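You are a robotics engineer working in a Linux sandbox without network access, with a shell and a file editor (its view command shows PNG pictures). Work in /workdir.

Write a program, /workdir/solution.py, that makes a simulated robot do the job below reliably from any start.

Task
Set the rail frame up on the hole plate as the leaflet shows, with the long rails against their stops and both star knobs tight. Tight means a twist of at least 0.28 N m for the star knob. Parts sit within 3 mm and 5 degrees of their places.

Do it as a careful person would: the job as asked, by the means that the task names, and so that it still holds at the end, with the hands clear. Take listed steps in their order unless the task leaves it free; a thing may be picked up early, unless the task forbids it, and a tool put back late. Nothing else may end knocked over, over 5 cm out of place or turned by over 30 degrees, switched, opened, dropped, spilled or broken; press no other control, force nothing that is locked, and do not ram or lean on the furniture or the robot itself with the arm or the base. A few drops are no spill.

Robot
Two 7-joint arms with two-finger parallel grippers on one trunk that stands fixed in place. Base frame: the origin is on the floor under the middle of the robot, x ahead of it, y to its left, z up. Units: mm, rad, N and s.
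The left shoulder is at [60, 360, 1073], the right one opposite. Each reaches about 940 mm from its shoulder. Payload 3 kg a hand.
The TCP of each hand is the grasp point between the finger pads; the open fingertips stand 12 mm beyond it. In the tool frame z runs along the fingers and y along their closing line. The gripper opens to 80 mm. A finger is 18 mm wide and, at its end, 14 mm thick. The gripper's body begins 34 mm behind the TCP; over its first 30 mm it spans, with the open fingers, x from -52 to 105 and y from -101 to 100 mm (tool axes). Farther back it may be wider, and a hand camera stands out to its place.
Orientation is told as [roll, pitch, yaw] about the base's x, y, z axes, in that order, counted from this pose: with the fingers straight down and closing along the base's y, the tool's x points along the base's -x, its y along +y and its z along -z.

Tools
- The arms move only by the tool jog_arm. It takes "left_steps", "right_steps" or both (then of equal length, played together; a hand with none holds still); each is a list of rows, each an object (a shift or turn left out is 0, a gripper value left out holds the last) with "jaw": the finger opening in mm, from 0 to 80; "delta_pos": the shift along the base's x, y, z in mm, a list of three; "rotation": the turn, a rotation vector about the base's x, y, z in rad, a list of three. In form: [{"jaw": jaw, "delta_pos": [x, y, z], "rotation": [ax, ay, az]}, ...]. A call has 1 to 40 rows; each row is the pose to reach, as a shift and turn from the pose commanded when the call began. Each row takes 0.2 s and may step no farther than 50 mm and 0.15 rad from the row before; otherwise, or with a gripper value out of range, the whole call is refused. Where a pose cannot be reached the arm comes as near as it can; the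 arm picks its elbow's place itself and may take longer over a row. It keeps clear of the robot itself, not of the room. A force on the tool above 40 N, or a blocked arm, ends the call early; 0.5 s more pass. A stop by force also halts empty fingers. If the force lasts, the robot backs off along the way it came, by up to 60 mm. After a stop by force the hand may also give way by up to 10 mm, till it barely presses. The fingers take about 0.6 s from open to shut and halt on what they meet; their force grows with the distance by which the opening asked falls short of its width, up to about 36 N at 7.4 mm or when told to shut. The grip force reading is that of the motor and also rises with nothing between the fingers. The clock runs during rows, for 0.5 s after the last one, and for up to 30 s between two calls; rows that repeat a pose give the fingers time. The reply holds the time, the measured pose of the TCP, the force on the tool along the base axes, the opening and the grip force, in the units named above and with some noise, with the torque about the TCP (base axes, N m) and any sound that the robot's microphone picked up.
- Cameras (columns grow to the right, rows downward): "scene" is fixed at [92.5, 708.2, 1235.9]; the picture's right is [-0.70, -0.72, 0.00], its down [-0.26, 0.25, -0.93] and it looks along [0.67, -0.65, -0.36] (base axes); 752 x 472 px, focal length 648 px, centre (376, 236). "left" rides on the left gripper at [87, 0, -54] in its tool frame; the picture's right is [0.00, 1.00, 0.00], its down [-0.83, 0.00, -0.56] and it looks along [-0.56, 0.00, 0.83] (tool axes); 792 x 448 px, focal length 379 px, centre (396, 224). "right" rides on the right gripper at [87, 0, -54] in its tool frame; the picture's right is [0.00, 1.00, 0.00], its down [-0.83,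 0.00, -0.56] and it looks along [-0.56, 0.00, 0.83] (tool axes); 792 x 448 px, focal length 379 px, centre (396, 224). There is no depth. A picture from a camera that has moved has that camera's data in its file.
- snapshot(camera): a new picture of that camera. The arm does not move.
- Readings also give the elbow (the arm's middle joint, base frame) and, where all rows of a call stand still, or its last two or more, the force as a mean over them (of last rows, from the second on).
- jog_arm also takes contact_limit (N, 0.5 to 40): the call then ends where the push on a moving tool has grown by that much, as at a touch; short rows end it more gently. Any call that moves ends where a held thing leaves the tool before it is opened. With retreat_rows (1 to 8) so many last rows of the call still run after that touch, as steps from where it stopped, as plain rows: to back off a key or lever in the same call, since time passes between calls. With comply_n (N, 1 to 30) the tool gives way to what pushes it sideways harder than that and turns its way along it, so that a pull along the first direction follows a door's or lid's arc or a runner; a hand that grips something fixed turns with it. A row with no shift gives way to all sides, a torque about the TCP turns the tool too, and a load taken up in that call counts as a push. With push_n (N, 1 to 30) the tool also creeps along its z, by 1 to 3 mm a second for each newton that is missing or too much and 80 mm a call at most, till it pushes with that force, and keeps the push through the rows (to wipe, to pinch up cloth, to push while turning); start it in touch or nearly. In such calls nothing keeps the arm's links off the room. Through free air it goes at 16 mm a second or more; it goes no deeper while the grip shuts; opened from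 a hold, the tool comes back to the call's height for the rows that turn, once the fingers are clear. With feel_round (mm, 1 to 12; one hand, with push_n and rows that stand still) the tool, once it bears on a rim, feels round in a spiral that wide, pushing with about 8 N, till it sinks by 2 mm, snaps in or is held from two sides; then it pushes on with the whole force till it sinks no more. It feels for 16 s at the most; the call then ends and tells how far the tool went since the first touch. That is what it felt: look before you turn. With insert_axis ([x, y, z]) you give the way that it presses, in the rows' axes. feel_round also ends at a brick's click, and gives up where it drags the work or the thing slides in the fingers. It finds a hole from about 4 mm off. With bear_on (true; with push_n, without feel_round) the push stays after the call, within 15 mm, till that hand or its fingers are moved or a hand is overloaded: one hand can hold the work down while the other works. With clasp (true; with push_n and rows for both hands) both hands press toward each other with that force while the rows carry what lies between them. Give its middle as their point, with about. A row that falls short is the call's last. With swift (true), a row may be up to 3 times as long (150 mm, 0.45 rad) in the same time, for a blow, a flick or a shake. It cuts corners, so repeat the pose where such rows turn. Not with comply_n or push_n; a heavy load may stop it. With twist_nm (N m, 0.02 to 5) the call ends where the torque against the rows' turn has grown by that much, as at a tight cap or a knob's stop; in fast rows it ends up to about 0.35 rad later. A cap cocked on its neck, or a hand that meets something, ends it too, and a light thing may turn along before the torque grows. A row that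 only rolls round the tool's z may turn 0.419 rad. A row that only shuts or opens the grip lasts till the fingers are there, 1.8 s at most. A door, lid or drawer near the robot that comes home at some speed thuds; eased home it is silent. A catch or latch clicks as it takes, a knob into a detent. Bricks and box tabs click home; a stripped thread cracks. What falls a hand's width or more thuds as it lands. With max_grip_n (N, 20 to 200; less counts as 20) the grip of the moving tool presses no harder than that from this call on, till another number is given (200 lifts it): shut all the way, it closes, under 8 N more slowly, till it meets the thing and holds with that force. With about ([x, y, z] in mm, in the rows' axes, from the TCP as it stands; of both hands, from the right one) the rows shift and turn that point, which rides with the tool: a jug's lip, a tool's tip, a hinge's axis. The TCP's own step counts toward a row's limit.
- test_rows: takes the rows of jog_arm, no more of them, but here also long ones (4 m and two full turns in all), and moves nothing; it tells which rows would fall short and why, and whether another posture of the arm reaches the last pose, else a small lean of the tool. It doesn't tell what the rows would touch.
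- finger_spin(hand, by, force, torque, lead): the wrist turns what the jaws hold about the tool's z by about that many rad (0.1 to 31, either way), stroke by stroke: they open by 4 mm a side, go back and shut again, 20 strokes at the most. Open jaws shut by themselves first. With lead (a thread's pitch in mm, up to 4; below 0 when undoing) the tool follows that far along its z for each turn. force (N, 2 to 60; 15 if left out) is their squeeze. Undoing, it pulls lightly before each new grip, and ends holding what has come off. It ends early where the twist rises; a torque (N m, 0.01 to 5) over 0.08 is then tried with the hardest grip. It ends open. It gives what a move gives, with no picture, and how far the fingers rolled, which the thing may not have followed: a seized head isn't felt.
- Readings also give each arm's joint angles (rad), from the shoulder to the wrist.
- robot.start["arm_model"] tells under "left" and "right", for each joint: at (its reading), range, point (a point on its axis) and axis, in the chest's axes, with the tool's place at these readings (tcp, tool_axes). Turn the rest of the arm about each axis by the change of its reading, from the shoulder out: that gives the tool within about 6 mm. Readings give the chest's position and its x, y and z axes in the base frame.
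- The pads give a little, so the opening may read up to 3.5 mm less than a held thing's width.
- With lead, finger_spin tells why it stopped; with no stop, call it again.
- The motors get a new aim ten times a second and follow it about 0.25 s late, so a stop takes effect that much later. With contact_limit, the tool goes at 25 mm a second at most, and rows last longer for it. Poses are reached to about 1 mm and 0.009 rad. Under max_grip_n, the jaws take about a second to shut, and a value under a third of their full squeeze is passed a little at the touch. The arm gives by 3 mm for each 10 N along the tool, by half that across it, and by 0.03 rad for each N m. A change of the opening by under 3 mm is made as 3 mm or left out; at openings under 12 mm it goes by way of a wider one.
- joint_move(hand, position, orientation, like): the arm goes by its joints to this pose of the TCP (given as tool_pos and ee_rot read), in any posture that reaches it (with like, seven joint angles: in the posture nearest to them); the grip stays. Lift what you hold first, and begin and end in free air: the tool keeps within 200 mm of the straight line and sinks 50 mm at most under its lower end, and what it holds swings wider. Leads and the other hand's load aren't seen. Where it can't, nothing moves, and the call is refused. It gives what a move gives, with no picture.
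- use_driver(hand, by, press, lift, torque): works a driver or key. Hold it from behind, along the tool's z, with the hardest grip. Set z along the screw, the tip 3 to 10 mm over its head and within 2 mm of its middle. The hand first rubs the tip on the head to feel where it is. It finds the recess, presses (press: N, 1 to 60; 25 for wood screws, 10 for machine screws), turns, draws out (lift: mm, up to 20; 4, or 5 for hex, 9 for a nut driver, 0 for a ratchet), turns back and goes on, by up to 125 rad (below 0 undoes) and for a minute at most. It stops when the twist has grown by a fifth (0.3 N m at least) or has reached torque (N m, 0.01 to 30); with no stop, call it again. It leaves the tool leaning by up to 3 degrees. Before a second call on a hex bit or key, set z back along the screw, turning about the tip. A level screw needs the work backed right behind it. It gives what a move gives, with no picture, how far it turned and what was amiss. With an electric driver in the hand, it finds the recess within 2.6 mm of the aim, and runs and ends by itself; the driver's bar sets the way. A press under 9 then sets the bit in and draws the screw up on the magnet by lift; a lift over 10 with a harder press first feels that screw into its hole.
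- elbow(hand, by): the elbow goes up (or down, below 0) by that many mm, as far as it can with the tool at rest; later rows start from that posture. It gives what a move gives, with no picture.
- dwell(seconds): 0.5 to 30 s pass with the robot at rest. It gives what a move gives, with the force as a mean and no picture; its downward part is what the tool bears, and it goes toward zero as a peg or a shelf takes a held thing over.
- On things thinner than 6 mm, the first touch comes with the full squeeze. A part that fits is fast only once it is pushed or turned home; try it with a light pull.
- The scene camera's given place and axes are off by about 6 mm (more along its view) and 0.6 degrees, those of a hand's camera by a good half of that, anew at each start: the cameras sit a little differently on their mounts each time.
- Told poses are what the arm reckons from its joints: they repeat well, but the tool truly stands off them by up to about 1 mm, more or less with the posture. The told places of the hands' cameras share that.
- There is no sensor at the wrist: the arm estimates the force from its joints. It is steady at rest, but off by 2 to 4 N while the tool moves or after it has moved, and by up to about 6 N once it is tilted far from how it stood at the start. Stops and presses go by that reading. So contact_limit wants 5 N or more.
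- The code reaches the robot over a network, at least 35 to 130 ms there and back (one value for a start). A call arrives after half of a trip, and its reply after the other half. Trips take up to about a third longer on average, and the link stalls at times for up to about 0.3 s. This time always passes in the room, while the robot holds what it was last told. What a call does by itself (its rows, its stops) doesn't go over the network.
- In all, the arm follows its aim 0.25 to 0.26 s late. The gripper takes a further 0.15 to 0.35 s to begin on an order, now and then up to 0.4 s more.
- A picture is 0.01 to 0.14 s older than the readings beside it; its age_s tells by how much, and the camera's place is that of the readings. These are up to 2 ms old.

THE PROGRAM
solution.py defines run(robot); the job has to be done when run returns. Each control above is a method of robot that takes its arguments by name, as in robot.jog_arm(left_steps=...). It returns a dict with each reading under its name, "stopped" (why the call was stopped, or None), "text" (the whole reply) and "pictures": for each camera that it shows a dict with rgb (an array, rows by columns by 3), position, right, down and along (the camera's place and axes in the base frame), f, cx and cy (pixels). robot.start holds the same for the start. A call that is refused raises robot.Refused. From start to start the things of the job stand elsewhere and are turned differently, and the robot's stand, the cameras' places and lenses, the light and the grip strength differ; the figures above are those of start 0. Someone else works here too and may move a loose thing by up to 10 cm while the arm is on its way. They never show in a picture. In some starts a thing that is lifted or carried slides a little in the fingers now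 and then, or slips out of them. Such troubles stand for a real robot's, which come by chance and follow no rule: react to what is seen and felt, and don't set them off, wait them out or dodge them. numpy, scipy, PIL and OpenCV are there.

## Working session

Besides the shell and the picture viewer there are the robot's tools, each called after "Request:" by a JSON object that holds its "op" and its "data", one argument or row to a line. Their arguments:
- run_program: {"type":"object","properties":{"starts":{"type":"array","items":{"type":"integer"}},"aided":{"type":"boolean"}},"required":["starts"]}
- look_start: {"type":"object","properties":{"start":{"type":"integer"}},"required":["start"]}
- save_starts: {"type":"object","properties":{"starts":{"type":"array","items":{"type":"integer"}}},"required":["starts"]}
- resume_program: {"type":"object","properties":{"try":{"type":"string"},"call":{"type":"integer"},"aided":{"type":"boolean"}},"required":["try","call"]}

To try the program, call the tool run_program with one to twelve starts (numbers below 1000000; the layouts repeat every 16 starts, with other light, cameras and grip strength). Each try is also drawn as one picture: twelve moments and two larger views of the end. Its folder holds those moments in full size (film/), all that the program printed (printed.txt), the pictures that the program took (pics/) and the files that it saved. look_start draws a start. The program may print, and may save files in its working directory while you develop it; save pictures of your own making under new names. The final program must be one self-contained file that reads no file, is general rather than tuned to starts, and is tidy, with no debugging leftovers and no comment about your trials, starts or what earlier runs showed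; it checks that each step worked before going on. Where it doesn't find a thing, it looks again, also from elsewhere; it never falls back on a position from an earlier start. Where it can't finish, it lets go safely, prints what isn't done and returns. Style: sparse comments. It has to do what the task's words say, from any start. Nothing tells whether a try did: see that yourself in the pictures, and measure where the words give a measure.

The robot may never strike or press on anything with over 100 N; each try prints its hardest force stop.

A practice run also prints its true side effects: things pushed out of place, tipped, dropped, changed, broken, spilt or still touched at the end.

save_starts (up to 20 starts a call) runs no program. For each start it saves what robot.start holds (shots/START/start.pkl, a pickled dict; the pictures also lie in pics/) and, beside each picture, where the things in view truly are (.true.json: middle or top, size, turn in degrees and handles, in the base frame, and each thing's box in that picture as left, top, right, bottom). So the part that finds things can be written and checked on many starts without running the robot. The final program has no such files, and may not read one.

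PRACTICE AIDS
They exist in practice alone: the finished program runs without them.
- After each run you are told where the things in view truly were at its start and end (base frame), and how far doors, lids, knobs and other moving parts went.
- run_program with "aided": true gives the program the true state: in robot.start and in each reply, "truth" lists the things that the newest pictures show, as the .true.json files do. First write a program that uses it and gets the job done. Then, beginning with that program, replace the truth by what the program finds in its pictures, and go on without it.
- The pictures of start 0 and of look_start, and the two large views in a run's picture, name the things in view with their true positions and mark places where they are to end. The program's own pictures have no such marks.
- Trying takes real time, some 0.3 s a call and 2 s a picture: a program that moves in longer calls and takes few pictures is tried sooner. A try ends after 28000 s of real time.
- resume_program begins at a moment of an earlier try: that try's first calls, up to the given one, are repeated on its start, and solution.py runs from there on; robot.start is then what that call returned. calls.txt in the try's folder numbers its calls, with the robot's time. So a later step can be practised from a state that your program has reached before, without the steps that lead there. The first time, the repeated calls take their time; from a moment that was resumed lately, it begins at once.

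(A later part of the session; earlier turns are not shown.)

```bash
cd /workdir && sed -n 1,290p src/i_job.py
```

```text
# ---------------------------------------------------------------- moving a part

# Shifts along the pads, for a part that does not go in where it was seen to fit.
PROBES = (0, 0, 1.3, -1.3, 2.6, -2.6)


class Fitter(Bench):
    """Takes single parts from where they lie to where they belong."""

    def plan(self, part, start, place, grips, margin=MARGIN):
        """How to take a part to a place in one grip: (hand, grip, tool at the start, tool at the place)."""
        here, there = self.cloud(start, part), self.cloud(place, part)
        for hand in self.hands_by(start[1, 3]):
            best, least = None, np.inf
            for grip in sorted(grips, key=lambda grip: grip.cost):
                if grip.cost >= least:
                    break
                cost, take = best_tool(hand, start, part.shape, grip, here, margin)
                if grip.cost + cost < least:
                    more, put = best_tool(hand, place, part.shape, grip, there)
                    if grip.cost + cost + more < least:
                        best, least = (hand, grip, take, put), grip.cost + cost + more
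            if best:
                return best
        return None

    def close_on(self, hand, part, grip, tool):
        """Shuts the fingers; true if they then hold something as wide as the part."""
        if abs(hand.set_jaw(0) - grip.width + 1) > 2.6:
            hand.set_jaw(grip.jaw)
            return False
        hand.grip = shifted(inverse(tool) @ part.pose, (inverse(hand.tool) @ tool)[:3, 3] * [1, 0, 1])
        hand.part, hand.width, hand.source, part.pose = part, grip.width, (part.pose, tool), None
        return True

    def approach(self, hand, part, tool, jaw):
        """Goes above a pose and measures the part once more; false if it is not as it was thought to be.

        The fingers may hide much of it, so a part that other views have just shown unmoved is trusted.
        """
        self.other(hand).park()
        before, confirmed, part.confirmed = part.pose, part.confirmed, False
        hand.travel(raised(tool, 42), jaw=jaw)
        if not self.refind(hand.look(), part) and not confirmed:
            self.search(part, before)
            part.confirmed = apart(before, part.pose) < 3
            return False
        return apart(before, part.pose) < 4 and askew(before, part.pose) < 0.12

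    def grasp(self, hand, part, grip, tool):
        """Closes the fingers on a part; false, with the part's place brought up to date, if that fails."""
        before = part.pose
        if not self.approach(hand, part, tool, grip.jaw):
            return False
        tool = part.pose @ inverse(before) @ tool
        hand.settle(raised(tool, 20), within=1.0)
        if hand.feel_to(tool) > 2.5:
            tips = lattice(0, np.array([-1, 1]) * (grip.jaw / 2 + 7), 12)
            self.felt = np.vstack([self.felt, apply(hand.tool, tips)])
        elif self.close_on(hand, part, grip, tool):
            return True
        hand.move(raised(tool, 42), step=20)
        self.search(part, part.pose)
        return False

    def lift(self, part, plan):
        hand, grip, take, _ = plan
        if self.grasp(hand, part, grip, take):
            self.felt = self.felt[:0]
            hand.move(raised(hand.tool, 27), step=9)
        return bool(hand.part)

    def carry(self, hand, T):
        """Takes the held part to a pose, no higher than it takes to clear what lies on the way."""
        def cells(points):
            return tuple(np.clip(points[:, :2] / 5 + 150, 0, 299).astype(int).T)

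        if sum(part.pose is None for part in self.parts) == 1:
            points, ground = self.obstacles(hand.part), np.zeros((300, 300))
            np.maximum.at(ground, cells(points), points[:, 2])
            ground = cv2.dilate(ground, np.ones((9, 9), np.uint8))
            body = np.vstack([apply(hand.grip, hand.part.shape.cloud), hand_cloud(np.eye(4), hand.width)])
            way = [hand.tool] + [hand.within_reach(P) for P in hand.between(hand.tool, T, 22)]
            bodies = (apply(raised(P, -P[2, 3]), body) for P in way)
            gap = 12 + 0.04 * hand.part.shape.length
            needed = np.minimum([(ground[cells(points)] + gap - points[:, 2]).max() for points in bodies], CRUISE)
            needed[[0, -1]] = np.maximum(needed[[0, -1]], [hand.tool[2, 3], T[2, 3]])
            rows = np.arange(len(way))
            heights = (needed - 12 * np.maximum(np.abs(rows[:, None] - rows) - 1, 0)).max(1)
            way = [raised(P, z - P[2, 3]) for P, z in zip(way, heights)]
            if hand.move(way[0], *way, way[-1], T) not in (None, 'out of reach'):
                raise Setback(f'the {hand.part.shape.name} met something on its way')
        if hand.miss(T) > 4:
            hand.travel(T)

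    def held_over(self, hand, place):
        """The tool's pose that puts the held part on a place in the grip that it has, or None."""
        grip, above = Grip(hand.width, 0, 0), raised(place, 3)
        grip.tool = inverse(hand.grip)
        cost, put = best_tool(hand, above, hand.part.shape, grip, self.cloud(above, hand.part))
        return raised(put, -3) if cost < np.inf else None

    def fetch(self, part, place, upright=False):
        """Takes a part up in a grip that suits its place; returns the hand and its pose at that place."""
        shape = part.shape
        usual = [grip for grip in GRIPS[shape] if grip.square and (not upright or grip.tool[2, 2] < -0.999)]

        def plan_from(T):
            fallen = lean(T) > 0.6
            return self.plan(part, T, place, usual) or fallen and self.plan(part, T, T, FALLEN_GRIPS[shape])

        for _ in range(10):
            plan = plan_from(part.pose)
            if not plan:
                if not (self.relay(part, plan_from) or self.nudge(part, plan_from) or self.relay(part, plan_from, TIGHT)):
                    self.felt = self.felt[:0]
                    part.lose(part.pose)
                    raise Setback(f'there is no way to grip the {shape.name}')
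            elif self.lift(part, plan):
                hand, grip, _, put = plan
                if grip not in usual:
                    hand = self.hand_over(hand, part)
                    put = self.held_over(hand, place)
                if put is not None and (not upright or put[2, 2] < -0.999):
                    return hand, put
                self.put_aside(hand)
        raise Setback(f'the {shape.name} could not be taken')

    def free_spots(self, part, fallen=False):
        """Places where a part may be set down for a while: upright, and if it has fallen also on its side."""
        shape = part.shape
        levels, yaws = [(-182, y, TABLE) for y in (-10, -70, 50, -130, 110, -190, 170)], [QUARTER]
        if shape.length < 100:
            levels, yaws = levels + [(-70, 0, 0), (60, 0, 0)], yaws + [0]
        if shape in PEGS:
            spots = [pose([x, y, -20]) for x in (-100, -50) for y in (-25, 25)]
        else:
            spots = [pose(level, turn(z=yaw)) for level in levels for yaw in yaws]
        if fallen:
            lying = shifted(shape.on_side(), -apply(shape.on_side(), shape.height / 2 * UP) * [1, 1, 0])
            spots += [pose(level, turn(z=yaw + end)) @ lying for level in levels for yaw in yaws for end in (0, np.pi)]
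        return [T for T in spots if self.room(part, T) > 5]

    def relay(self, part, suits, margin=MARGIN):
        """Moves a part in any grip to a spot that suits the next one; false if there is no way to one."""
        shape, here = part.shape, self.cloud(part.pose, part)
        grips = [grip for grip in GRIPS[shape] + FALLEN_GRIPS[shape] + MAKESHIFT_GRIPS[shape]
                 if any(best_tool(hand, part.pose, shape, grip, here, margin)[0] < np.inf for hand in self.hands)]
        for spot in self.free_spots(part, fallen=lean(part.pose) > 0.6):
            plan = apart(spot, part.pose) > 5 and self.plan(part, part.pose, spot, grips, margin)
            if plan and suits(spot):
                if self.lift(part, plan):
                    self.set_down(plan[0], spot, plan[3])
                return True
        return False

    def hooks(self, part):
        """Ways to draw a part aside with an edge of the shut fingertips: (hand, tool, shift), the shortest first."""
        shape, T = part.shape, part.pose
        around, own = np.split(self.cloud(T, part), [-len(shape.cloud)])
        middle = apply(T, shape.height / 2 * UP)
        level = own[:, 2].max() - 3.5 if isinstance(shape, Block) or shape is WASHER else middle[2]
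        turns = np.pi / 6 * np.array([3, -3, 0, 6, 2, -2, 4, -4, 1, -1, 5, -5])
        for way, angle in itertools.product((20, 32, 45, 70), heading(T) + turns):
            back = turn(z=angle)[:, 0]
            shift = -way * back
            if (middle + shift)[0] < -205 or min(self.room(part, shifted(T, k * shift)) - 2 * k for k in (0.5, 1)) < -1:
                continue
            for hand, tilt, flip in itertools.product(self.hands_by(T[1, 3]), (0.35, 0.1, 0.6, -0.25), (1, -1)):
                gap = ((own - middle) @ back + np.tan(max(tilt, 0)) * (own[:, 2] - level)).max() + 1.3
                edge = pose([*(middle + gap * back)[:2], level], aim(angle + np.pi * (flip < 0), flip * tilt))
                tool = edge @ pose([9 * flip, 0, -12])
                stations = [shifted(tool, k * shift + 4 * UP) for k in (0, 0.5, 1)]
                if all(hand.reaches(P) and clearance(P, 0, around, TABLE + 4) > 0 for P in stations):
                    yield hand, tool, shift
                    break

    def nudge(self, part, suits):
        """Draws a part out to where it suits a grip, or tips a washer off its edge; false if there is no way to."""
        before, hooks = part.pose, list(self.hooks(part))
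        if not hooks:
            return False
        if part.shape is WASHER and lean(before) > 1.2:
            hand, tool, shift = max(hooks, key=lambda hook: abs(unit(hook[2]) @ before[:3, 2]).round(1))
        else:
            toward_robot = min(hooks, key=lambda hook: hook[2][0])
            hand, tool, shift = next((hook for hook in hooks if suits(shifted(before, hook[2]))), toward_robot)
        note('nudge', part.shape.name, shift, tool[:3, 2])  #D
        if self.approach(hand, part, tool, jaw=0):
            tool = part.pose @ inverse(before) @ tool
            hand.settle(raised(tool, 10 + 10 * isinstance(part.shape, Turned)))
            hand.feel_to(tool, step=2, force=6)
            hand.feel_to(shifted(hand.tool, shift), step=4, force=12)
            hand.move(raised(hand.tool, 30), step=10)
            self.search(part, shifted(before, shift))
        return True

    def hand_over(self, giver, part):
        """Rights a part that was taken as it lay, by passing it to the other hand; returns that hand."""
        taker = self.other(giver)
        giver.grip = held_at(giver.look(), part.shape, giver.grip)
        plan = meeting(giver, taker, self.cloud(pose([-70, 0, TABLE]), part))
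        if plan is None:
            raise Setback(f'the {part.shape.name} cannot be passed from hand to hand')
        given, tool, grip = plan
        note('meeting', given[:3, 3], given[:3, 2], tool[:3, 3], tool[:3, 2], giver.wrist(given), taker.wrist(tool))  #D
        self.carry(giver, given)
        tool = giver.tool @ inverse(given) @ tool
        taker.travel(drawn_back(tool, 130), jaw=grip.jaw)
        taker.move(drawn_back(tool, 30), step=25)
        where = giver.tool @ giver.grip
        overlay(taker.look(), part.shape, where, 'meet')  #D
        part.pose = where
        passed = taker.feel_to(tool) < 2.5 and self.close_on(taker, part, grip, tool)
        empty, part.pose, taker.source = giver if passed else taker, None, None
        empty.part = None
        empty.set_jaw(empty.read('opening') + 11 * passed)
        empty.move(drawn_back(empty.tool, 30), step=8)
        empty.move(drawn_back(empty.tool, 100))
        empty.park()
        if not passed:
            raise Setback(f'the other hand did not get hold of the {part.shape.name}')
        return taker

    def aimed(self, hand, place):
        """The tool's pose that puts the held part on a place, by a fresh look at both."""
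        picture = hand.look()
        hand.grip = held_at(picture, hand.part.shape, hand.grip)
        offset = plate_offset(picture)
        note('plate offset', offset)  #D
        return shifted(turned_like(place, hand.tool @ hand.grip, hand.part.shape), offset) @ inverse(hand.grip)

    def thread_on(self, hand, place, put, entry):
        """Lowers the held part into a hole or slot, or over a stud, that it meets `entry` above its place."""
        self.carry(hand, raised(put, entry + 12))
        for probe in PROBES:
            tool = self.aimed(hand, place)
            first = shifted(tool, probe * unit(np.cross(tool[:3, 1], UP)))
            hand.settle(raised(first, entry + 4))
            if hand.feel_to(raised(first, entry - 6), step=2.0) < 2.5 and hand.feel_to(first, step=3.5) < 3:
                return
            hand.move(raised(tool, entry + 12), step=8)
        raise Setback(f'the {hand.part.shape.name} does not go into its place')

    def let_go(self, hand):
        part, hand.part = hand.part, None
        part.pose = hand.tool @ hand.grip
        hand.set_jaw(hand.width + 11)
        hand.move(raised(hand.tool, 42), step=15)

    def set_down(self, hand, spot, put):
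        part = hand.part
        if part.shape in PEGS and lean(spot) < 0.3:
            self.thread_on(hand, spot, put, 20)
        else:
            self.carry(hand, raised(put, 25))
            hand.feel_to(self.aimed(hand, spot), step=3.5, force=7)
        self.let_go(hand)
        part.pose = turned_like(spot, part.pose, part.shape)
        if not self.refind(hand.look(), part):
            self.search(part, spot)

    def put_aside(self, hand):
        """Sets what a hand holds down on a free spot, or else where it came from."""
        part = hand.part
        for spot in self.free_spots(part, fallen=True):
            put = self.held_over(hand, spot)
            if put is not None:
                return self.set_down(hand, spot, put)
        if hand.source is None:
            raise Trouble(f'there is no room to set the {part.shape.name} down')
        self.set_down(hand, *hand.source)

    def measure(self, picture, part, place, rise=2.0):
        """How far a part is seen to be off its place: a shift and a turn, endless if it is not seen there."""
        shape = part.shape
        guess = turned_like(place, part.pose, shape)
        T, score = locate([picture], shape, guess, resting(1.5, rise), self.covers(place, part))
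        shift, twist = T[:3, 3] - place[:3, 3] - plate_offset(picture), wrap(heading(T) - heading(guess))
        note('sits', shape.name, shift, round(1000 * twist), round(score, 2))  #D
        overlay(picture, shape, T, 'sits')  #D
        if not convincing(shape, score):
            return np.full(3, np.inf), np.inf
        part.pose = shifted(spun(guess, twist), shift * (np.abs(shift) > 1.5))
        return shift, twist * isinstance(shape, Block)

    def sits(self, picture, part, place):
        shift, twist = self.measure(picture, part, place)
        return np.abs(shift).max() < 2.2 and abs(twist) < 0.07
```

```bash
cd /workdir && sed -n 290,540p src/i_job.py
```

```text
    def bring(self, part, place, entry):
        """Sets a part on a place and makes sure, by a second look if need be, that it sits there."""
        hand, put = self.fetch(part, place)
        self.thread_on(hand, place, put, entry)
        self.let_go(hand)
        if not self.sits(hand.look(), part, place):
            if not self.sits(self.overview(*place[:2, 3], CRUISE, hand=hand), part, place):
                part.lose(place)
                raise Setback(f'the {part.shape.name} does not sit on its place')


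# ---------------------------------------------------------------- the job

PIN_HOLES = ((100, 125), (-100, -125), (-100, 125), (50, 175), (-50, 175), (100, -125))
RAIL_X, END_STOP, KNOB_SEAT = 67.5, 162.5, 50.0


def rail_at(x, y, skew=0.0, roll=0.0):
    """A long rail's pose on the plate with its left end at (x, y), that end swung away by `skew`."""
    return pose([x, y, 0], turn(z=QUARTER - skew) @ turn(x=roll)) @ pose([-LONG_RAIL.length / 2, 0, 0])


class Job(Fitter):
    def steps(self):
        sides = list(zip(('left', 'right'), STUDS))
        steps = [('finding the parts', self.survey)]
        steps += [(f'stop pin {n}', self.set_part, PIN, pose([*xy, -20])) for n, xy in enumerate(PIN_HOLES, 1)]
        steps += [('earth post', self.set_part, POST, pose([0, -175, -20]))]
        steps += [(f'{side} short rail', self.set_part, SHORT_RAIL, stud) for side, stud in sides]
        steps += [('far long rail', self.set_far_rail), ('near long rail', self.set_near_rail),
                  ('long rails against their stops', self.seat_rails)]
        steps += [(f'{side} clamp bar', self.set_part, BAR, raised(stud, 30)) for side, stud in sides]
        steps += [(f'{side} washer', self.set_part, WASHER, raised(stud, 42)) for side, stud in sides]
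        steps += [('long rails still against their stops', self.check_rails)]
        steps += [(f'{side} star knob', self.set_knob, stud) for side, stud in sides]
        return steps + [('the last check', self.inspect)]

    def persist(self, step, *arguments):
        for _ in range(6):
            try:
                for hand in self.hands:
                    if hand.part:
                        self.put_aside(hand)
                return step(*arguments)
            except Setback as setback:
                print(f'Setback: {setback}.')
                note('SETBACK', setback)  #D
        raise Trouble('it failed six times')

    def loose(self, shape, axis=0):
        """The next part of a kind: one that went missing, else the nearest or the rightmost."""
        parts = [part for part in self.parts if part.shape is shape and part.place is None]
        for part in parts:
            if part.lost is not None:
                self.search(part, part.lost)
                return part
        if all(part.pose is None for part in parts):
            self.search(parts[0], np.eye(4))
        return min((part for part in parts if part.pose is not None), key=lambda part: part.pose[axis, 3])

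    def placed(self, shape):
        return [part for part in self.parts if part.shape is shape and part.place is not None]

    def set_part(self, shape, place):
        part = self.loose(shape)
        self.bring(part, place, 20 if shape in PEGS else STUD.height - place[2, 3])
        part.place = place

    def set_far_rail(self):
        """The far slot's middle is out of reach, so the rail is laid into the slot's right end and slid on."""
        part = self.loose(LONG_RAIL, axis=1)
        if abs(part.pose[0, 3] - RAIL_X) > 6 or abs(part.pose[2, 3]) > 3 or lean(part.pose) > 0.05:
            self.bring(part, rail_at(75.9, 8, 0.067), 38)
        self.slide(part, RAIL_X)
        part.place = rail_at(RAIL_X, END_STOP)

    def slide(self, part, x):
        """Takes a long rail by its right end and steers it past short rail and side pin to the end pin.

        Its inner edge is kept up, so that it does not catch in the plate's holes.
        """
        hand, grip, out = self.right, Grip(40, 28, 0.46, along=-151), np.sign(x)
        part.pose = turned_like(part.pose, rail_at(0, 0), LONG_RAIL)
        end = part.pose[1, 3] + LONG_RAIL.length / 2
        if not self.grasp(hand, part, grip, part.pose @ grip.tool):
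            raise Setback('the long rail could not be gripped at its end')
        for aside, y, skew in ((3.5, 70, 0.02), (-1.0, 105, -0.002), (-0.5, 156, 0)):
            for roll in (0.025, 0.05, 0.08) if y > end else ():
                way = raised(rail_at(x + out * aside, y, out * skew, out * roll), 0.3 + 20 * roll) @ inverse(hand.grip)
                if hand.feel_to(way) < 3:
                    break
                hand.move(shifted(way, [0, hand.tool[1, 3] - way[1, 3] - 18, 0]), step=4)
        hand.move(shifted(hand.tool, [0, 10, 0]), step=1.0, contact_limit=8)
        self.let_go(hand)
        note('end at', part.pose[:3, 3])  #D
        part.pose = pose([*part.pose[:2, 3], 0], turn(z=heading(part.pose)))
        if part.pose[1, 3] + LONG_RAIL.length / 2 < END_STOP - 10:
            raise Setback('the long rail stuck on its way')

    def set_near_rail(self):
        part, place = self.loose(LONG_RAIL), rail_at(-RAIL_X - 0.6, END_STOP - 15)
        hand, put = self.fetch(part, place)
        self.thread_on(hand, place, put, 38)
        hand.move(shifted(hand.tool, [0.3, 8, 0.6]), step=4)
        hand.move(shifted(hand.tool, [0, 12, 0]), step=1.0, contact_limit=8)
        self.let_go(hand)
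        note('end at', part.pose[:3, 3])  #D
        part.place = rail_at(-RAIL_X, END_STOP)

    def rail_gaps(self):
        """How far each long rail is from its side pins, at the worse one, and from its end pin."""
        pictures, gaps = [self.overview(0, -10, 150)], {}
        for part in self.placed(LONG_RAIL):
            shift, twist = self.measure(pictures[0], part, part.place)
            if twist == np.inf:
                shift, twist = self.measure(self.overview(-30, -60, 190), part, part.place)
            if twist == np.inf or abs(shift[2]) > 3:
                raise Setback('a long rail is not seen in its slot')
            gaps[part] = abs(shift[0]) + 125 * abs(twist), -shift[1]
        return gaps

    def push(self, start, way, jaw):
        """Sets the fingers down beside a rail and presses it slowly that way, till it gives no more."""
        hand = self.right
        hand.travel(raised(start, 25), jaw=jaw)
        if hand.feel_to(start) < 3:
            hand.move(shifted(start, way), step=0.6, contact_limit=10)
            hand.move(start, step=3)

    def seat_rails(self):
        for part, (_, short) in self.rail_gaps().items():
            x = part.place[0, 3]
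            if short > 8:
                self.slide(part, x)
            self.push(pose([x, -186, 32], aim(0, 0.2)), [0, 14, 0], jaw=0)
        for part in self.placed(LONG_RAIL):
            self.push(pose([0, -25, 26], aim(-QUARTER, 0)), [7 * np.sign(part.place[0, 3]), 0, 0], jaw=60)
        if np.max(list(self.rail_gaps().values())) > 1.3:
            raise Setback('a long rail is not against its stops')

    def check_rails(self):
        if np.max(list(self.rail_gaps().values())) > 1.0:
            self.seat_rails()

    def set_knob(self, stud):
        part = next((part for part in self.placed(KNOB) if apart(part.place, stud) < 1), None) or self.start_knob(stud)
        hand = self.hands_by(stud[1, 3])[0]
        self.other(hand).park()
        for _ in range(9):
            self.straddle(hand, part)
            if self.spin(hand) and part.pose[2, 3] < KNOB_SEAT + 4:
                break
        self.straddle(hand, part)
        for _ in range(14):
            if self.firm_stroke(hand, part) < 0.08:
                hand.move(raised(hand.tool, 42), step=15)
                if abs(part.pose[2, 3] - KNOB_SEAT) < 2:
                    return
                break
        raise Setback('the star knob is not tight on its washer')

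    def start_knob(self, stud):
        part, place = self.loose(KNOB), raised(stud, STUD.height)
        hand, put = self.fetch(part, place, upright=True)
        self.carry(hand, raised(put, 12))
        for _ in range(3):
            tool = self.aimed(hand, place)
            if lean(tool) < np.pi - 0.05 or hand.grip[2, 3] > KNOB.height + 1:
                raise Setback('the star knob has slid in the fingers')
            hand.settle(raised(tool, 3))
            hand.move(raised(tool, -7), step=1, contact_limit=6)
            note('knob touch', (hand.tool @ hand.grip)[:3, 3])  #D
            if hand.tool[2, 3] > tool[2, 3] - 2.7:
                hand.play([{}] * 2, push_n=8, feel_round=3)
            note('knob base', (hand.tool @ hand.grip)[:3, 3])  #D
            if hand.tool[2, 3] < tool[2, 3] - 2.7:
                hand.part, part.pose, part.place = None, hand.tool @ hand.grip, raised(stud, KNOB_SEAT)
                self.spin(hand)
                return part
            hand.move(raised(tool, 12), step=4)
        raise Setback('the star knob does not go over its stud')

    def spin(self, hand):
        return hand.call('finger_spin', hand=hand.name, by=14, force=20, torque=0.5, lead=1.5)

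    def straddle(self, hand, part):
        """Measures how far down and round a knob is, and sets the open fingers to its lobes."""
        stud = raised(part.place, -KNOB_SEAT)
        if apart(hand.tool, stud) > 5:
            hand.travel(pose([*stud[:2, 3], CRUISE], aim(hand.side * QUARTER, 0)), jaw=62)
        for _ in range(2):
            picture = hand.look()
            guesses = [raised(spun(stud, heading(part.pose)), z) for z in (50, 54, 58, 62)]
            T, score = max((locate([picture], KNOB, T, resting(0.6, 3.0)) for T in guesses), key=lambda found: found[1])
            note('knob', T[:3, 3], round(heading(T), 3), round(score, 2), plate_offset(picture))  #D
            overlay(picture, KNOB, T, 'knob')  #D
            if score > 0.4:
                break
            hand.move(spun(raised(hand.tool, 15), 0.4), step=15, jaw=62)
        else:
            part.lose(stud)
            raise Setback('the star knob is not on its stud')
        part.pose = raised(spun(stud, heading(T)), T[2, 3])
        tools = [spun(part.pose, angle) @ GRIPS[KNOB][0].tool for angle in spins(KNOB, GRIPS[KNOB][0])]
        tool = min(tools, key=lambda T: abs(hand.wrist(T)[1] - 0.85))
        hand.move(pose(hand.tool[:3, 3], tool[:3, :3]))
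        if hand.feel_to(tool, step=4) > 2.5:
            raise Setback('the fingers do not get round the star knob')

    def firm_stroke(self, hand, part):
        """Turns a knob with the hardest grip; returns how far it is seen to have followed."""
        before = heading(part.pose)
        hand.play([{'jaw': 0.0}] * 2, max_grip_n=200)
        hand.play([{'rotation': [0, 0, -0.04 * row]} for row in range(1, 16)])
        note('   twist', hand.read('moment'))  #D
        hand.set_jaw(62)
        self.straddle(hand, part)
        return (before - heading(part.pose) + 0.15) % KNOB.period - 0.15

    def inspect(self):
        """Looks once more at everything that can be seen, from up to three sides."""
        doubtful = [part for shape in (PIN, POST, LONG_RAIL, BAR, KNOB) for part in self.placed(shape)]
        for x, y in ((0, -100), (0, 100), (-70, 10), (60, -40)):
            if doubtful:
                picture = self.overview(x, y, 170)
                doubtful = [part for part in doubtful if not self.sits(picture, part, part.place)]
        if doubtful:
            raise Trouble('not seen in place: ' + ', '.join(part.shape.name for part in doubtful))

    def stand_down(self):
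        """Leaves both hands empty and clear of the work."""
        for hand in self.hands:
            for action in (self.put_aside, self.lower_and_open, Hand.park):
                if hand.part or action is Hand.park:
                    try:
                        action(hand)
                    except (Trouble, hand.robot.Refused) as trouble:
                        print(f'While clearing away: {trouble}.')

    def lower_and_open(self, hand):
        hand.feel_to(raised(hand.tool, TABLE - hand.tool[2, 3]))
        self.let_go(hand)
```

```bash
cd /workdir && ls runs | tail -30; cat ev.sh; cat edit.py; cat t_edge.py
```

```text
019_start217
019_start218
019_start219
019_start221
019_start223
020_start320
020_start321
020_start322
020_start323
020_start324
020_start325
020_start326
020_start327
020_start328
020_start329
020_start330
020_start331
021_start220
021_start222
021_start225
021_start226
021_start227
021_start228
021_start229
021_start230
021_start231
021_start232
021_start237
021_start239
022_start225
#!/bin/bash
# ev.sh run from to [width]
sed -n "/^STEP $2/,/^STEP $3/p" runs/$1/log.txt | grep -v '^     o\|^STATE\|^plate offset' | sed "s/TEXT .* joints allow a turn about the tool's z of: \[[^]]*\]//; s/stopped in row \([0-9]*\) ([a-z]* hand): the force on the tool changed.*/TOUCH\1/; s/{'contact_limit': \([0-9.]*\)}/c\1/; s/  */ /g" | grep -v '^ | TOUCH' | cut -c1-${4:-150}
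def sub(f,a,b):
    f='/workdir/src/'+f.split('/')[-1]
    s=open(f).read(); assert s.count(a)==1,(f,s.count(a),a); open(f,'w').write(s.replace(a,b))
def between(f,a,b,new):
    f='/workdir/src/'+f.split('/')[-1]
    s=open(f).read(); assert s.count(a)==1,(f,a); i=s.index(a); j=s.index(b,i+1) if b else len(s); open(f,'w').write(s[:i]+new+s[j:])
from t_case import *
class Rb: start={}
exec(open('src/x_debug.py').read().split('def load_state')[1].join(['def load_state','']))
job=Job(Rb);load_state(job,'runs/020_start325/state_15.pkl')
part=[p for p in job.parts if p.shape is WASHER and p.place is None][0];near=part.pose;part.lose(near)
L=open('runs/020_start325/log.txt').read().split('\n');out=[]
for i,l in enumerate(L):
    if l.startswith('examine washer'):
        g=np.array(l.split('[')[1].split(']')[0].split(),float)
        P=[loadpic('runs/020_start325/%s.pkl'%L[i+k].strip())[0] for k in (1,2,3)]
        T,s=on_edge(P,WASHER,pose(g));T0=loadpic('runs/020_start325/%s.pkl'%L[i+1].strip())[2]
        out.append((round(s,2),str(g.round()),str(T[:3,3].round()),str(T[:3,2].round(1)),bool(job.overlaps(WASHER,T)),bool(job.supported(WASHER,T)),round(job.room(part,T)),sum(coloured_right(p,WASHER,T) for p in P),'| flat',bool(job.overlaps(WASHER,T0)),bool(job.supported(WASHER,T0)),bool(job.overlaps(WASHER,raised(pose(g),4)))))
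for o in sorted(out,reverse=True)[:46]: print(*o)
print(len(out),sum(not o[-3] and o[-2] and not o[-1] for o in out))
```

```bash
cd /workdir && ./ev.sh 021_start229 'earth post' 'left short' 190 | head -150
```

```text
STEP earth post 301
 311.7 r jog 40 [-227.11 -416.26 234.54] F [2.1, 1.9, -0.8] jaw 36.3 0.0 
 314.5 r jog 11 [-309.99 -490.48 260.54] F [1.3, -0.6, -0.8] jaw 36.3 0.1 
 323.2 l jog 40 [ 49.68 320.99 150.85] F [-0.2, 2.0, 1.1] jaw 32.5 0.0 
 325.5 l jog 9 [ 99.51 297.24 78.65] F [-1.3, 2.6, 0.0] jaw 32.5 0.1 
refind earth post [ 99.52 296.92 -22.42] [-0.42 -0.62 -0.32] 0.65 True
 327.1 l jog 4 [ 99.7 297.39 55.23] F [-0.3, 2.3, 0.8] jaw 32.5 0.1 
 328.6 l jog 5 c9.0 [ 99.4 296.79 35.63] F [0.6, 2.6, 0.3] jaw 32.5 0.1 
 330.0 l jog 2 [ 99.5 296.99 35.83] F [0.6, 2.9, 0.8] jaw 21.4 27.4 
 331.6 l jog 5 [ 99.8 296.99 62.43] F [0.3, 2.6, -0.7] jaw 21.4 26.5 
 333.4 l jog 6 [ 71.45 252.36 92.23] F [-0.3, 2.8, -1.0] jaw 21.4 27.2 
DROP earth post [ 71.45 252.36 92.23]
 334.8 l jog 2 [ 71.55 252.36 92.73] F [0.2, 3.9, 1.6] jaw 30.4 0.0 
 TRUTH earth post [ 98. 241. -15.] -107.0 tilt 93
SETBACK DROP earth post
 338.4 l jog 2 [ 71.85 251.66 135.53] F [0.3, 2.7, 0.0] jaw 30.4 0.1 
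 340.3 l jog 3 [ 41.25 253.12 189.83] F [-0.8, 2.5, 1.4] jaw 80.0 0.1 
refind star knob [ 57.64 440.89 -28.3 ] [-0.26 0.32 -0.08] 0.66 True
refind pin rack [ 21.1 303.55 -27.16] [-0.13 -0.44 0.31] 0.81 True
 342.3 l jog 5 [ 68.89 182.65 135.57] F [-0.6, 3.1, 1.2] jaw 80.0 0.1 
 344.7 l jog 5 [ 68.53 302.46 133.87] F [0.1, 3.8, 0.3] jaw 80.0 0.2 
examine earth post [ 98.34 242.56 -32. ] -> [ 65.69 248.13 -12.77] axis [ 0.98 -0.2 -0.1 ] [np.float64(0.27), np.float64(0.49)] [True, True, True] False True
nudge earth post [-18.55 -7.48 -0. ] [ 0.52 0.21 -0.83]
 352.7 l jog 10 [129.39 254.43 40.95] F [-0.9, 2.9, 1.1] jaw 0.0 21.1 
refind earth post [ 65.69 248.13 -12.77] [0. 0. 0.] 0.0 False
 354.4 l jog 5 [128.88 254.9 134.69] F [-1.3, 3.4, 1.2] jaw 0.0 20.7 
 356.3 l jog 6 [ 36.38 247.79 190.49] F [-0.9, 3.3, 0.2] jaw 80.0 0.1 
refind star knob [ 57.56 440.87 -28.39] [-0.09 -0.02 -0.09] 0.66 True
refind pin rack [ 20.99 303.49 -27.17] [-0.11 -0.06 -0.01] 0.81 True
 358.3 l jog 5 [ 67.88 182.36 134.75] F [-0.9, 2.8, 0.9] jaw 80.0 0.0 
 360.0 l jog 5 [ 67.53 302.73 135.49] F [-0.1, 2.2, 0.4] jaw 80.0 0.0 
examine earth post [ 97.74 242.38 -32. ] -> [ 65.95 248.02 -11.87] axis [ 0.98 -0.2 -0.09] [np.float64(0.25), np.float64(0.5)] [True, True, True] False True
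 365.0 l jog 3 [ 39.87 309.8 189.61] F [0.5, 2.9, 1.0] jaw 80.0 0.2 
refind star knob [ 57.59 440.65 -28.43] [ 0.03 -0.22 -0.04] 0.6 True
refind pin rack [ 21.2 303.69 -27.16] [0.21 0.2 0.01] 0.99 True
 367.3 l jog 6 [ 68.18 184.82 135.49] F [-1.0, 3.0, 0.5] jaw 80.0 0.1 
 369.0 l jog 5 [ 68.23 306.4 135.05] F [2.1, 1.8, -0.7] jaw 80.0 0.0 
examine earth post [ 98.3 245.45 -32. ] -> [ 65.65 247.93 -12.21] axis [ 0.98 -0.2 -0.09] [np.float64(0.23), np.float64(0.49)] [True, True, True] False True
nudge earth post [-31.73 -4.14 -0. ] [ 0.56 0.07 -0.83]
 377.2 l jog 9 [134.38 245.54 42.24] F [-0.4, 2.8, 1.0] jaw 0.0 21.2 
refind earth post [ 65.95 248.02 -11.87] [0. 0. 0.] 0.0 False
 378.7 l jog 4 [134.48 246.31 20.4 ] F [0.4, 3.3, 0.1] jaw 0.0 21.1 
 381.7 l jog 12 c6 [134.78 246.71 0. ] F [-0.1, 3.2, 0.6] jaw 0.0 20.6 
 384.3 l jog 10 c12 [102.88 243.08 0.3 ] F [0.7, 3.1, 0.2] jaw 0.0 20.6 
 385.8 l jog 5 [102.88 242.68 30. ] F [0.4, 2.2, 1.8] jaw 0.0 20.9 
 387.4 l jog 5 [102.98 242.98 134.9 ] F [1.0, 3.4, 0.6] jaw 0.0 21.7 
 389.2 l jog 6 [ 3.98 243.87 190.7 ] F [-0.8, 3.1, 0.5] jaw 79.7 0.1 
refind star knob [ 57.82 440.95 -28.53] [ 0.23 0.3 -0.1 ] 0.68 True
refind pin rack [ 20.97 303.52 -27.28] [-0.24 -0.16 -0.11] 0.81 True
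 391.1 l jog 5 [ 37.47 180.52 134.85] F [-0.4, 3.1, 0.5] jaw 79.7 0.0 
 392.9 l jog 5 [ 38.4 301.83 134.85] F [-0.3, 3.1, 1.2] jaw 79.7 0.1 
examine earth post [ 67.87 241.05 -32. ] -> [ 36.16 248.82 -12.22] axis [ 0.96 -0.25 -0.08] [np.float64(0.27), np.float64(0.54)] [True, True, True] False True
nudge earth post [-18.6 -7.36 -0. ] [ 0.32 0.13 -0.94]
 401.5 l jog 11 [101.34 254.01 41.82] F [0.9, 4.0, -0.9] jaw 0.0 18.9 
refind earth post [ 37.09 248.58 -12.22] [ 0.93 -0.25 0.01] 0.73 True
 403.0 l jog 4 [102.17 253.15 19.11] F [-0.2, 2.6, -1.0] jaw 0.0 19.4 
 404.0 l jog 2 [102.26 254.75 19.01] F [0.8, 3.4, 0.7] jaw 0.0 18.9 
 405.0 l jog 2 [102.17 253.25 20.11] F [-0.4, 2.9, 0.9] jaw 0.0 19.1 
 407.9 l jog 12 c6 [102.36 254.15 -0.69] F [0.0, 3.2, 2.0] jaw 0.0 19.3 
 409.9 l jog 7 c12 [ 83.87 246.73 -0.19] F [0.4, 3.1, 0.3] jaw 0.0 18.8 
 411.5 l jog 5 [ 84.07 246.73 29.51] F [0.0, 2.9, -0.3] jaw 0.0 19.5 
 413.1 l jog 5 [ 83.87 246.63 134.91] F [0.8, 1.5, 0.1] jaw 0.0 18.8 
 415.1 l jog 7 [-11.92 241.62 189.71] F [-0.4, 1.7, -0.5] jaw 80.0 0.0 
refind star knob [ 57.6 440.85 -28.66] [-0.22 -0.1 -0.13] 0.62 True
refind pin rack [ 20.77 303.34 -27.4 ] [-0.2 -0.18 -0.12] 0.8 True
 417.0 l jog 5 [ 21.56 177.56 135.2 ] F [-0.3, 4.3, 0.0] jaw 80.0 0.0 
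 418.7 l jog 5 [ 22.37 298.79 134.96] F [0.7, 3.2, 0.6] jaw 80.0 0.0 
examine earth post [ 51.94 237.94 -32. ] -> [ 22.45 250.84 -12.63] axis [ 0.91 -0.41 -0.08] [np.float64(0.21), np.float64(0.44)] [True, True, True] False True
 429.9 l jog 12 [ 43.1 240.24 30.86] F [0.3, 2.5, 1.4] jaw 36.9 0.0 
refind earth post [ 22.62 250.52 -13.16] [ 0.17 -0.32 -0.52] 0.73 True
 431.4 l jog 4 [ 44.07 241.7 13.46] F [-3.3, 3.9, 11.6] jaw 36.6 0.1 
 432.4 l jog 2 [ 44.37 241.8 13.36] F [-7.3, 4.2, 20.5] jaw 36.3 0.0 
 433.3 l jog 2 [ 44.37 242. 13.36] F [-12.1, 5.3, 27.8] jaw 36.0 0.0 
 434.4 l jog 7 c9.0 [ 45.47 242.2 13.26] F [-2.4, 1.8, 5.6] jaw 36.3 0.1 stopped in row 3 (left hand): the force on the tool passed its limit at 48 N (the readings are from after the stop); 
 | stops so far: 1, the hardest at 48 N | stopped in row 3 (left hand): the force on the tool passed its limit at 48 N (the readings are from after the stop); the commanded pose is now the m
 435.3 l jog 2 [ 44.17 241.3 28.26] F [0.8, 3.5, -0.8] jaw 36.9 0.1 
 436.9 l jog 5 [ 43.67 241.2 135.26] F [0.0, 1.9, 0.7] jaw 36.9 0.1 
 439.1 l jog 8 [ -7.44 250.95 190.46] F [-0.8, 4.0, 0.1] jaw 80.0 0.0 
refind star knob [ 57.95 441.16 -28.75] [ 0.35 0.31 -0.09] 0.65 True
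refind pin rack [ 21.15 303.54 -27.29] [0.38 0.2 0.11] 0.89 True
 441.0 l jog 5 [ 22.37 178.11 134.42] F [0.4, 2.8, 0.1] jaw 80.0 0.0 
 442.7 l jog 5 [ 22.64 298.71 134.43] F [-0.6, 1.9, -0.5] jaw 80.0 0.0 
examine earth post [ 52.49 238.62 -32. ] -> [ 22.39 251.13 -13.3 ] axis [ 0.91 -0.41 -0.09] [np.float64(0.28), np.float64(0.44)] [True, True, True] False True
 448.0 l jog 5 [ 8.17 185.78 135.38] F [-0.7, 2.2, -0.2] jaw 80.0 0.1 
 449.7 l jog 5 [ 8.01 306.39 135.15] F [0.6, 3.0, 0.8] jaw 80.0 0.0 
examine earth post [ 34.67 243.29 0.45] -> [ 22.7 250.8 -13.45] axis [ 0.91 -0.4 -0.05] [np.float64(0.21), np.float64(0.56)] [True, True, True] False True
 459.9 l jog 14 [ 30.79 247.4 31.33] F [2.0, 1.9, 0.4] jaw 27.0 0.0 
refind earth post [ 23.05 250.66 -14.04] [ 0.35 -0.14 -0.6 ] 0.79 True
 461.4 l jog 4 [ 30.93 248.3 15.01] F [-4.7, 1.9, 12.3] jaw 26.4 0.2 
 462.4 l jog 2 [ 31.33 248.3 14.81] F [-11.4, 3.1, 25.7] jaw 25.7 0.0 
 463.4 l jog 2 [ 33.13 249.61 15.31] F [-0.9, 1.7, 4.0] jaw 26.7 0.0 stopped in row 2 (left hand): the force on the tool passed its limit at 41 N (the readings are from after the stop); the 
 | stops so far: 2, the hardest at 48 N | stopped in row 2 (left hand): the force on the tool passed its limit at 41 N (the readings are from after the stop); the commanded pose is now the m
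 464.5 l jog 7 c9.0 [ 33.73 251.01 15.21] F [1.0, 2.1, 2.8] jaw 23.9 0.2 TOUCH3
 | stops so far: 2, the hardest at 48 N | TOUCH3
 465.5 l jog 2 [ 29.13 245.8 30.21] F [1.5, 1.6, 0.4] jaw 23.9 0.0 
 467.1 l jog 5 [ 28.83 245.9 134.91] F [0.5, 1.4, 1.1] jaw 23.9 0.2 
 469.8 l jog 10 [ -6.57 250.76 189.91] F [0.1, 3.0, -0.6] jaw 80.0 0.0 
refind star knob [ 57.99 441.41 -28.85] [ 0.04 0.25 -0.1 ] 0.64 True
refind pin rack [ 21.15 303.76 -27.32] [ 0. 0.22 -0.03] 0.88 True
 471.7 l jog 5 [ 22.7 178.56 134.63] F [-0.4, 3.1, 1.4] jaw 80.0 0.0 
 473.4 l jog 5 [ 22.62 299.02 135.54] F [0.4, 1.6, 0.2] jaw 80.0 0.1 
examine earth post [ 52.55 238.81 -32. ] -> [ 22.58 251.06 -12.42] axis [ 0.91 -0.41 -0.08] [np.float64(0.26), np.float64(0.45)] [True, True, True] False True
 478.2 l jog 3 [ 40.02 310.09 190.29] F [-0.7, 3.2, 0.9] jaw 80.0 0.1 
refind star knob [ 57.55 440.93 -28.9 ] [-0.44 -0.48 -0.05] 0.58 True
refind pin rack [ 21.21 303.76 -27.25] [ 0.06 -0. 0.07] 0.98 True
 480.4 l jog 6 [ 24.64 181.49 134.74] F [-0.6, 4.7, 0.8] jaw 80.0 0.0 
 482.1 l jog 5 [ 25.06 302.45 135.46] F [0.0, 2.9, -0.6] jaw 80.0 0.1 
examine earth post [ 55.09 241.89 -32. ] -> [ 22.51 251.37 -12.11] axis [ 0.9 -0.42 -0.09] [np.float64(0.24), np.float64(0.46)] [True, True, True] False True
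 487.2 l jog 5 [-79.46 309.49 189.8 ] F [0.1, 2.1, 0.2] jaw 80.0 0.2 
refind star knob [-102.47 432.64 -28.13] [-0.14 0.3 -0.06] 0.59 True
refind star knob [ 57.78 441.05 -28.95] [ 0.22 0.13 -0.05] 0.64 True
 490.0 l jog 9 [-162.81 49.87 134.28] F [0.3, 3.0, -0.1] jaw 80.0 0.0 
 491.7 l jog 5 [-162.39 169.8 135.78] F [0.0, 2.6, -0.2] jaw 80.0 0.0 
examine earth post [-132.48 109.83 -32. ] -> [-153.36 129.61 21.49] axis [ 0.98 -0.11 -0.15] [np.float64(0.15), np.float64(0.21)] [True, True, True] True True
 497.6 l jog 7 [ 39.69 150.05 189.43] F [-0.4, 3.4, 0.4] jaw 80.0 0.0 
 499.8 l jog 3 [ 41.55 152.76 134.78] F [0.0, 3.8, -0.4] jaw 80.0 0.2 
 501.7 l jog 5 [ 41.98 272.93 135.6 ] F [-0.4, 2.7, -0.8] jaw 80.0 0.1 
examine earth post [ 69.28 214.76 28.47] -> [ 22.5 251.1 -12.4] axis [ 0.91 -0.41 -0.09] [np.float64(0.26), np.float64(0.46)] [True, True, True] False True
 506.5 l jog 7 [-79.8 149.95 189.64] F [-1.1, 3.2, -0.7] jaw 80.0 0.1 
 508.6 l jog 6 [-163.11 40.25 134.8 ] F [-0.2, 3.0, -0.5] jaw 80.0 0.0 
 510.3 l jog 5 [-162.14 160.31 135.65] F [0.0, 2.3, 1.3] jaw 80.0 0.1 
examine earth post [-132.79 100.26 -32. ] -> [-117.2 131.91 53.12] axis [-0.03 -0.86 -0.51] [np.float64(0.11), np.float64(0.15)] [True, True, False] False True
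 515.9 l jog 6 [-200.52 309.42 189.59] F [-0.6, 3.5, 0.0] jaw 80.0 0.1 
refind long rail [-147.18 223.31 -27.37] [-0.36 0.38 0.07] 0.95 True
refind star knob [-102.27 432.86 -28.21] [ 0.2 0.22 -0.08] 0.61 True
 518.8 l jog 6 [-199.42 149.97 190.51] F [-0.5, 3.5, 1.5] jaw 80.0 0.1 
refind long rail [-147. 222.75 -27.46] [ 0.17 -0.56 -0.09] 0.88 True
 522.6 l jog 11 [ 39.22 470.68 189.04] F [-0.9, 2.7, -0.4] jaw 80.0 0.1 
refind star knob [ 57.58 440.29 -28.96] [-0.19 -0.76 -0.01] 0.84 True
 525.2 l jog 5 [-80.23 469.53 190.51] F [-0.2, 3.3, 0.1] jaw 80.0 0.0 
refind star knob [-102.56 432.42 -28.21] [-0.29 -0.44 -0. ] 0.71 True
refind star knob [ 57.42 440.43 -29.02] [-0.16 0.14 -0.06] 0.59 True
 533.1 l jog 15 [ 44.42 241.66 30.59] F [1.4, 2.4, 0.5] jaw 37.5 0.1 
refind earth post [ 22.64 250.66 -12.72] [ 0.12 -0.71 -0.61] 0.63 True
 534.6 l jog 4 [ 44.64 241.72 13.27] F [0.1, 2.3, 8.2] jaw 37.5 0.2 
 535.8 l jog 7 c9.0 [ 44.74 241.42 13.27] F [-0.4, 2.6, 2.2] jaw 37.2 0.0 TOUCH2
 | stops so far: 2, the hardest at 48 N | TOUCH2
 536.7 l jog 2 [ 43.94 241.52 29.27] F [1.0, 1.6, -0.4] jaw 37.5 0.0 
 538.3 l jog 5 [ 43.44 241.52 134.57] F [0.6, 1.5, 1.4] jaw 37.5 0.0 
 540.5 l jog 8 [ -7.77 250.46 189.87] F [0.6, 2.5, 0.7] jaw 79.4 0.1 
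refind star knob [ 58.02 441.53 -29.1 ] [ 0.6 1.1 -0.08] 0.66 True
refind pin rack [ 21.11 303.81 -27.35] [-0.1 0.05 -0.1 ] 0.89 True
 542.4 l jog 5 [ 22.69 178.96 135.56] F [-0.7, 1.7, 0.6] jaw 79.4 0.1 
 544.1 l jog 5 [ 22.54 298.75 134.48] F [0.1, 2.6, 0.4] jaw 79.4 0.1 
examine earth post [ 52.4 238.81 -32. ] -> [ 22.71 251.15 -12.64] axis [ 0.91 -0.41 -0.08] [np.float64(0.27), np.float64(0.44)] [True, True, True] False True
 549.1 l jog 5 [ 7.53 185.69 135.51] F [0.0, 2.5, -0.3] jaw 79.4 0.1 
 551.0 l jog 5 [ 8.14 307.09 134.9 ] F [0.1, 2.8, 1.5] jaw 79.4 0.1 
examine earth post [ 34.69 243.77 0.64] -> [ 22.68 250.71 -13.26] axis [ 0.91 -0.4 -0.06] [np.float64(0.23), np.float64(0.56)] [True, True, True] False True
 554.9 l jog 3 [ 39.74 309.53 189.88] F [0.2, 1.6, -1.1] jaw 79.4 0.1 
refind star knob [ 57.54 441.1 -29.16] [-0.47 -0.43 -0.05] 0.6 True
```

```bash
cd /workdir && grep -n 'SETBACK\|FAILED\|^DROP\|TRUTH' runs/021_start222/log.txt | cut -c1-160; echo; grep -n 'SETBACK\|FAILED\|^DROP\|TRUTH' runs/021_start226/log.txt | cut -c1-160;  echo; grep -n 'SETBACK\|FAILED\|^DROP\|TRUTH' runs/021_start227/log.txt | cut -c1-160
```

```text
121:DROP stop pin [ 18.73 214.16  72.54]
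123:   TRUTH stop pin [109. 217.   1.] -86.0 tilt 180
124:SETBACK DROP stop pin
208:SETBACK the stop pin does not go into its place
249:SETBACK the stop pin does not go into its place
414:DROP earth post [-18.67 133.49 103.87]
416:   TRUTH earth post [-19. 134.  32.] -99.0 tilt 0
417:SETBACK DROP earth post
437:SETBACK the earth post slipped out of the fingers
515:DROP short rail [   3.88 -159.6    87.59]
517:   TRUTH long frame rail [-198.  210.  -13.] -86.0 tilt 0
518:   TRUTH short frame rail [ 0. 75. 15.] 0.0 tilt 0
519:   TRUTH long frame rail [-189. -222.  -13.] -97.0 tilt 0
520:   TRUTH short frame rail [  20. -149.   15.] -23.0 tilt 0
521:SETBACK DROP short rail
667:DROP clamp bar [ 14.03 -85.22  99.29]
669:   TRUTH clamp bar [  63. -384.  -12.] -19.0 tilt 0
670:   TRUTH clamp bar [  15. -111.   40.] 1.0 tilt 177
671:SETBACK DROP clamp bar
745:DROP washer [ -69.32 -318.73   27.36]
747:   TRUTH thrust washer [ -63. -340.  -14.] -109.0 tilt 0
748:   TRUTH thrust washer [ -64. -317.  -13.] -116.0 tilt 62
749:SETBACK DROP washer
1130:DROP star knob [-73.37 450.01  42.85]
1132:   TRUTH star knob [-73. 449. -11.] -97.0 tilt 0
1133:SETBACK DROP star knob
1152:SETBACK the star knob slipped out of the fingers
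1214:SETBACK the star knob has slid in the fingers

57:DROP stop pin [-48.3  294.73  96.3 ]
59:SETBACK DROP stop pin
225:DROP earth post [-72.15  21.91  98.81]
227:   TRUTH earth post [-71.  21.  32.] -106.0 tilt 0
228:SETBACK DROP earth post
290:DROP short rail [  27.57 -311.7    44.04]
292:   TRUTH long frame rail [-188.  199.  -13.] -94.0 tilt 0
293:   TRUTH short frame rail [ 0. 75. 15.] 0.0 tilt 0
294:   TRUTH long frame rail [-170. -177.  -13.] -89.0 tilt 0
295:   TRUTH short frame rail [  40. -311.  -13.] 1.0 tilt 0
296:SETBACK DROP short rail
444:DROP clamp bar [  45.31 -170.8    78.51]
446:   TRUTH clamp bar [  53. -174.   12.] -41.0 tilt 90
447:   TRUTH clamp bar [  85. -428.  -12.] 2.0 tilt 0
448:SETBACK DROP clamp bar
603:DROP washer [ -50.15 -431.75   27.89]
605:   TRUTH thrust washer [ 0. 75. 46.] -77.0 tilt 0
606:   TRUTH thrust washer [ -50. -433.  -14.] -88.0 tilt 0
607:SETBACK DROP washer
708:DROP star knob [-47.58 216.85  81.07]
710:   TRUTH star knob [ 0. 75. 67.] -167.0 tilt 0
711:SETBACK DROP star knob
756:SETBACK the star knob could not be taken

97:DROP stop pin [-58.12 214.18  84.63]
99:   TRUTH stop pin [-45. 175.  13.] -164.0 tilt 90
100:SETBACK DROP stop pin
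245:DROP earth post [-71.85  20.66  98.2 ]
247:   TRUTH earth post [-73.  21.  32.] -100.0 tilt 0
248:SETBACK DROP earth post
293:DROP short rail [ -64.17 -120.2   106.28]
295:   TRUTH long frame rail [-194.  215.  -13.] -93.0 tilt 0
296:   TRUTH short frame rail [ -84. -171.   20.] -13.0 tilt 90
297:   TRUTH long frame rail [-188. -200.  -13.] -91.0 tilt 0
298:   TRUTH short frame rail [  47. -295.  -13.] -9.0 tilt 0
299:SETBACK DROP short rail
760:FAILED the short rail was not found
773:SETBACK the short rail slipped out of the fingers
876:SETBACK the long rail could not be gripped at its end
907:SETBACK the long rail stuck on its way
1006:SETBACK the long rail does not go into its place
1087:SETBACK the long rail does not go into its place
1166:SETBACK the long rail does not go into its place
1248:SETBACK the long rail does not go into its place
1323:SETBACK the long rail does not go into its place
1408:SETBACK the long rail does not go into its place
1409:FAILED it failed six times
1468:DROP clamp bar [  70.28 -435.97   35.52]
1470:   TRUTH clamp bar [ 0. 74. 30.] 0.0 tilt 7
1471:   TRUTH clamp bar [  70. -437.  -12.] 4.0 tilt 0
1472:SETBACK DROP clamp bar
1537:DROP washer [ -2.16 -84.03  90.81]
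1539:   TRUTH thrust washer [ 0. 75. 40.] -47.0 tilt 7
1540:   TRUTH thrust washer [ -17. -167.   15.] -131.0 tilt 90
1541:SETBACK DROP washer
1575:SETBACK there is no way to grip the washer
1814:SETBACK there is no way to grip the washer
1935:SETBACK there is no way to grip the washer
2086:FAILED the washer was not found
2107:DROP star knob [-52.92 304.24  42.27]
2109:   TRUTH star knob [-51. 304.  15.] -114.0 tilt 0
2110:SETBACK DROP star knob
```

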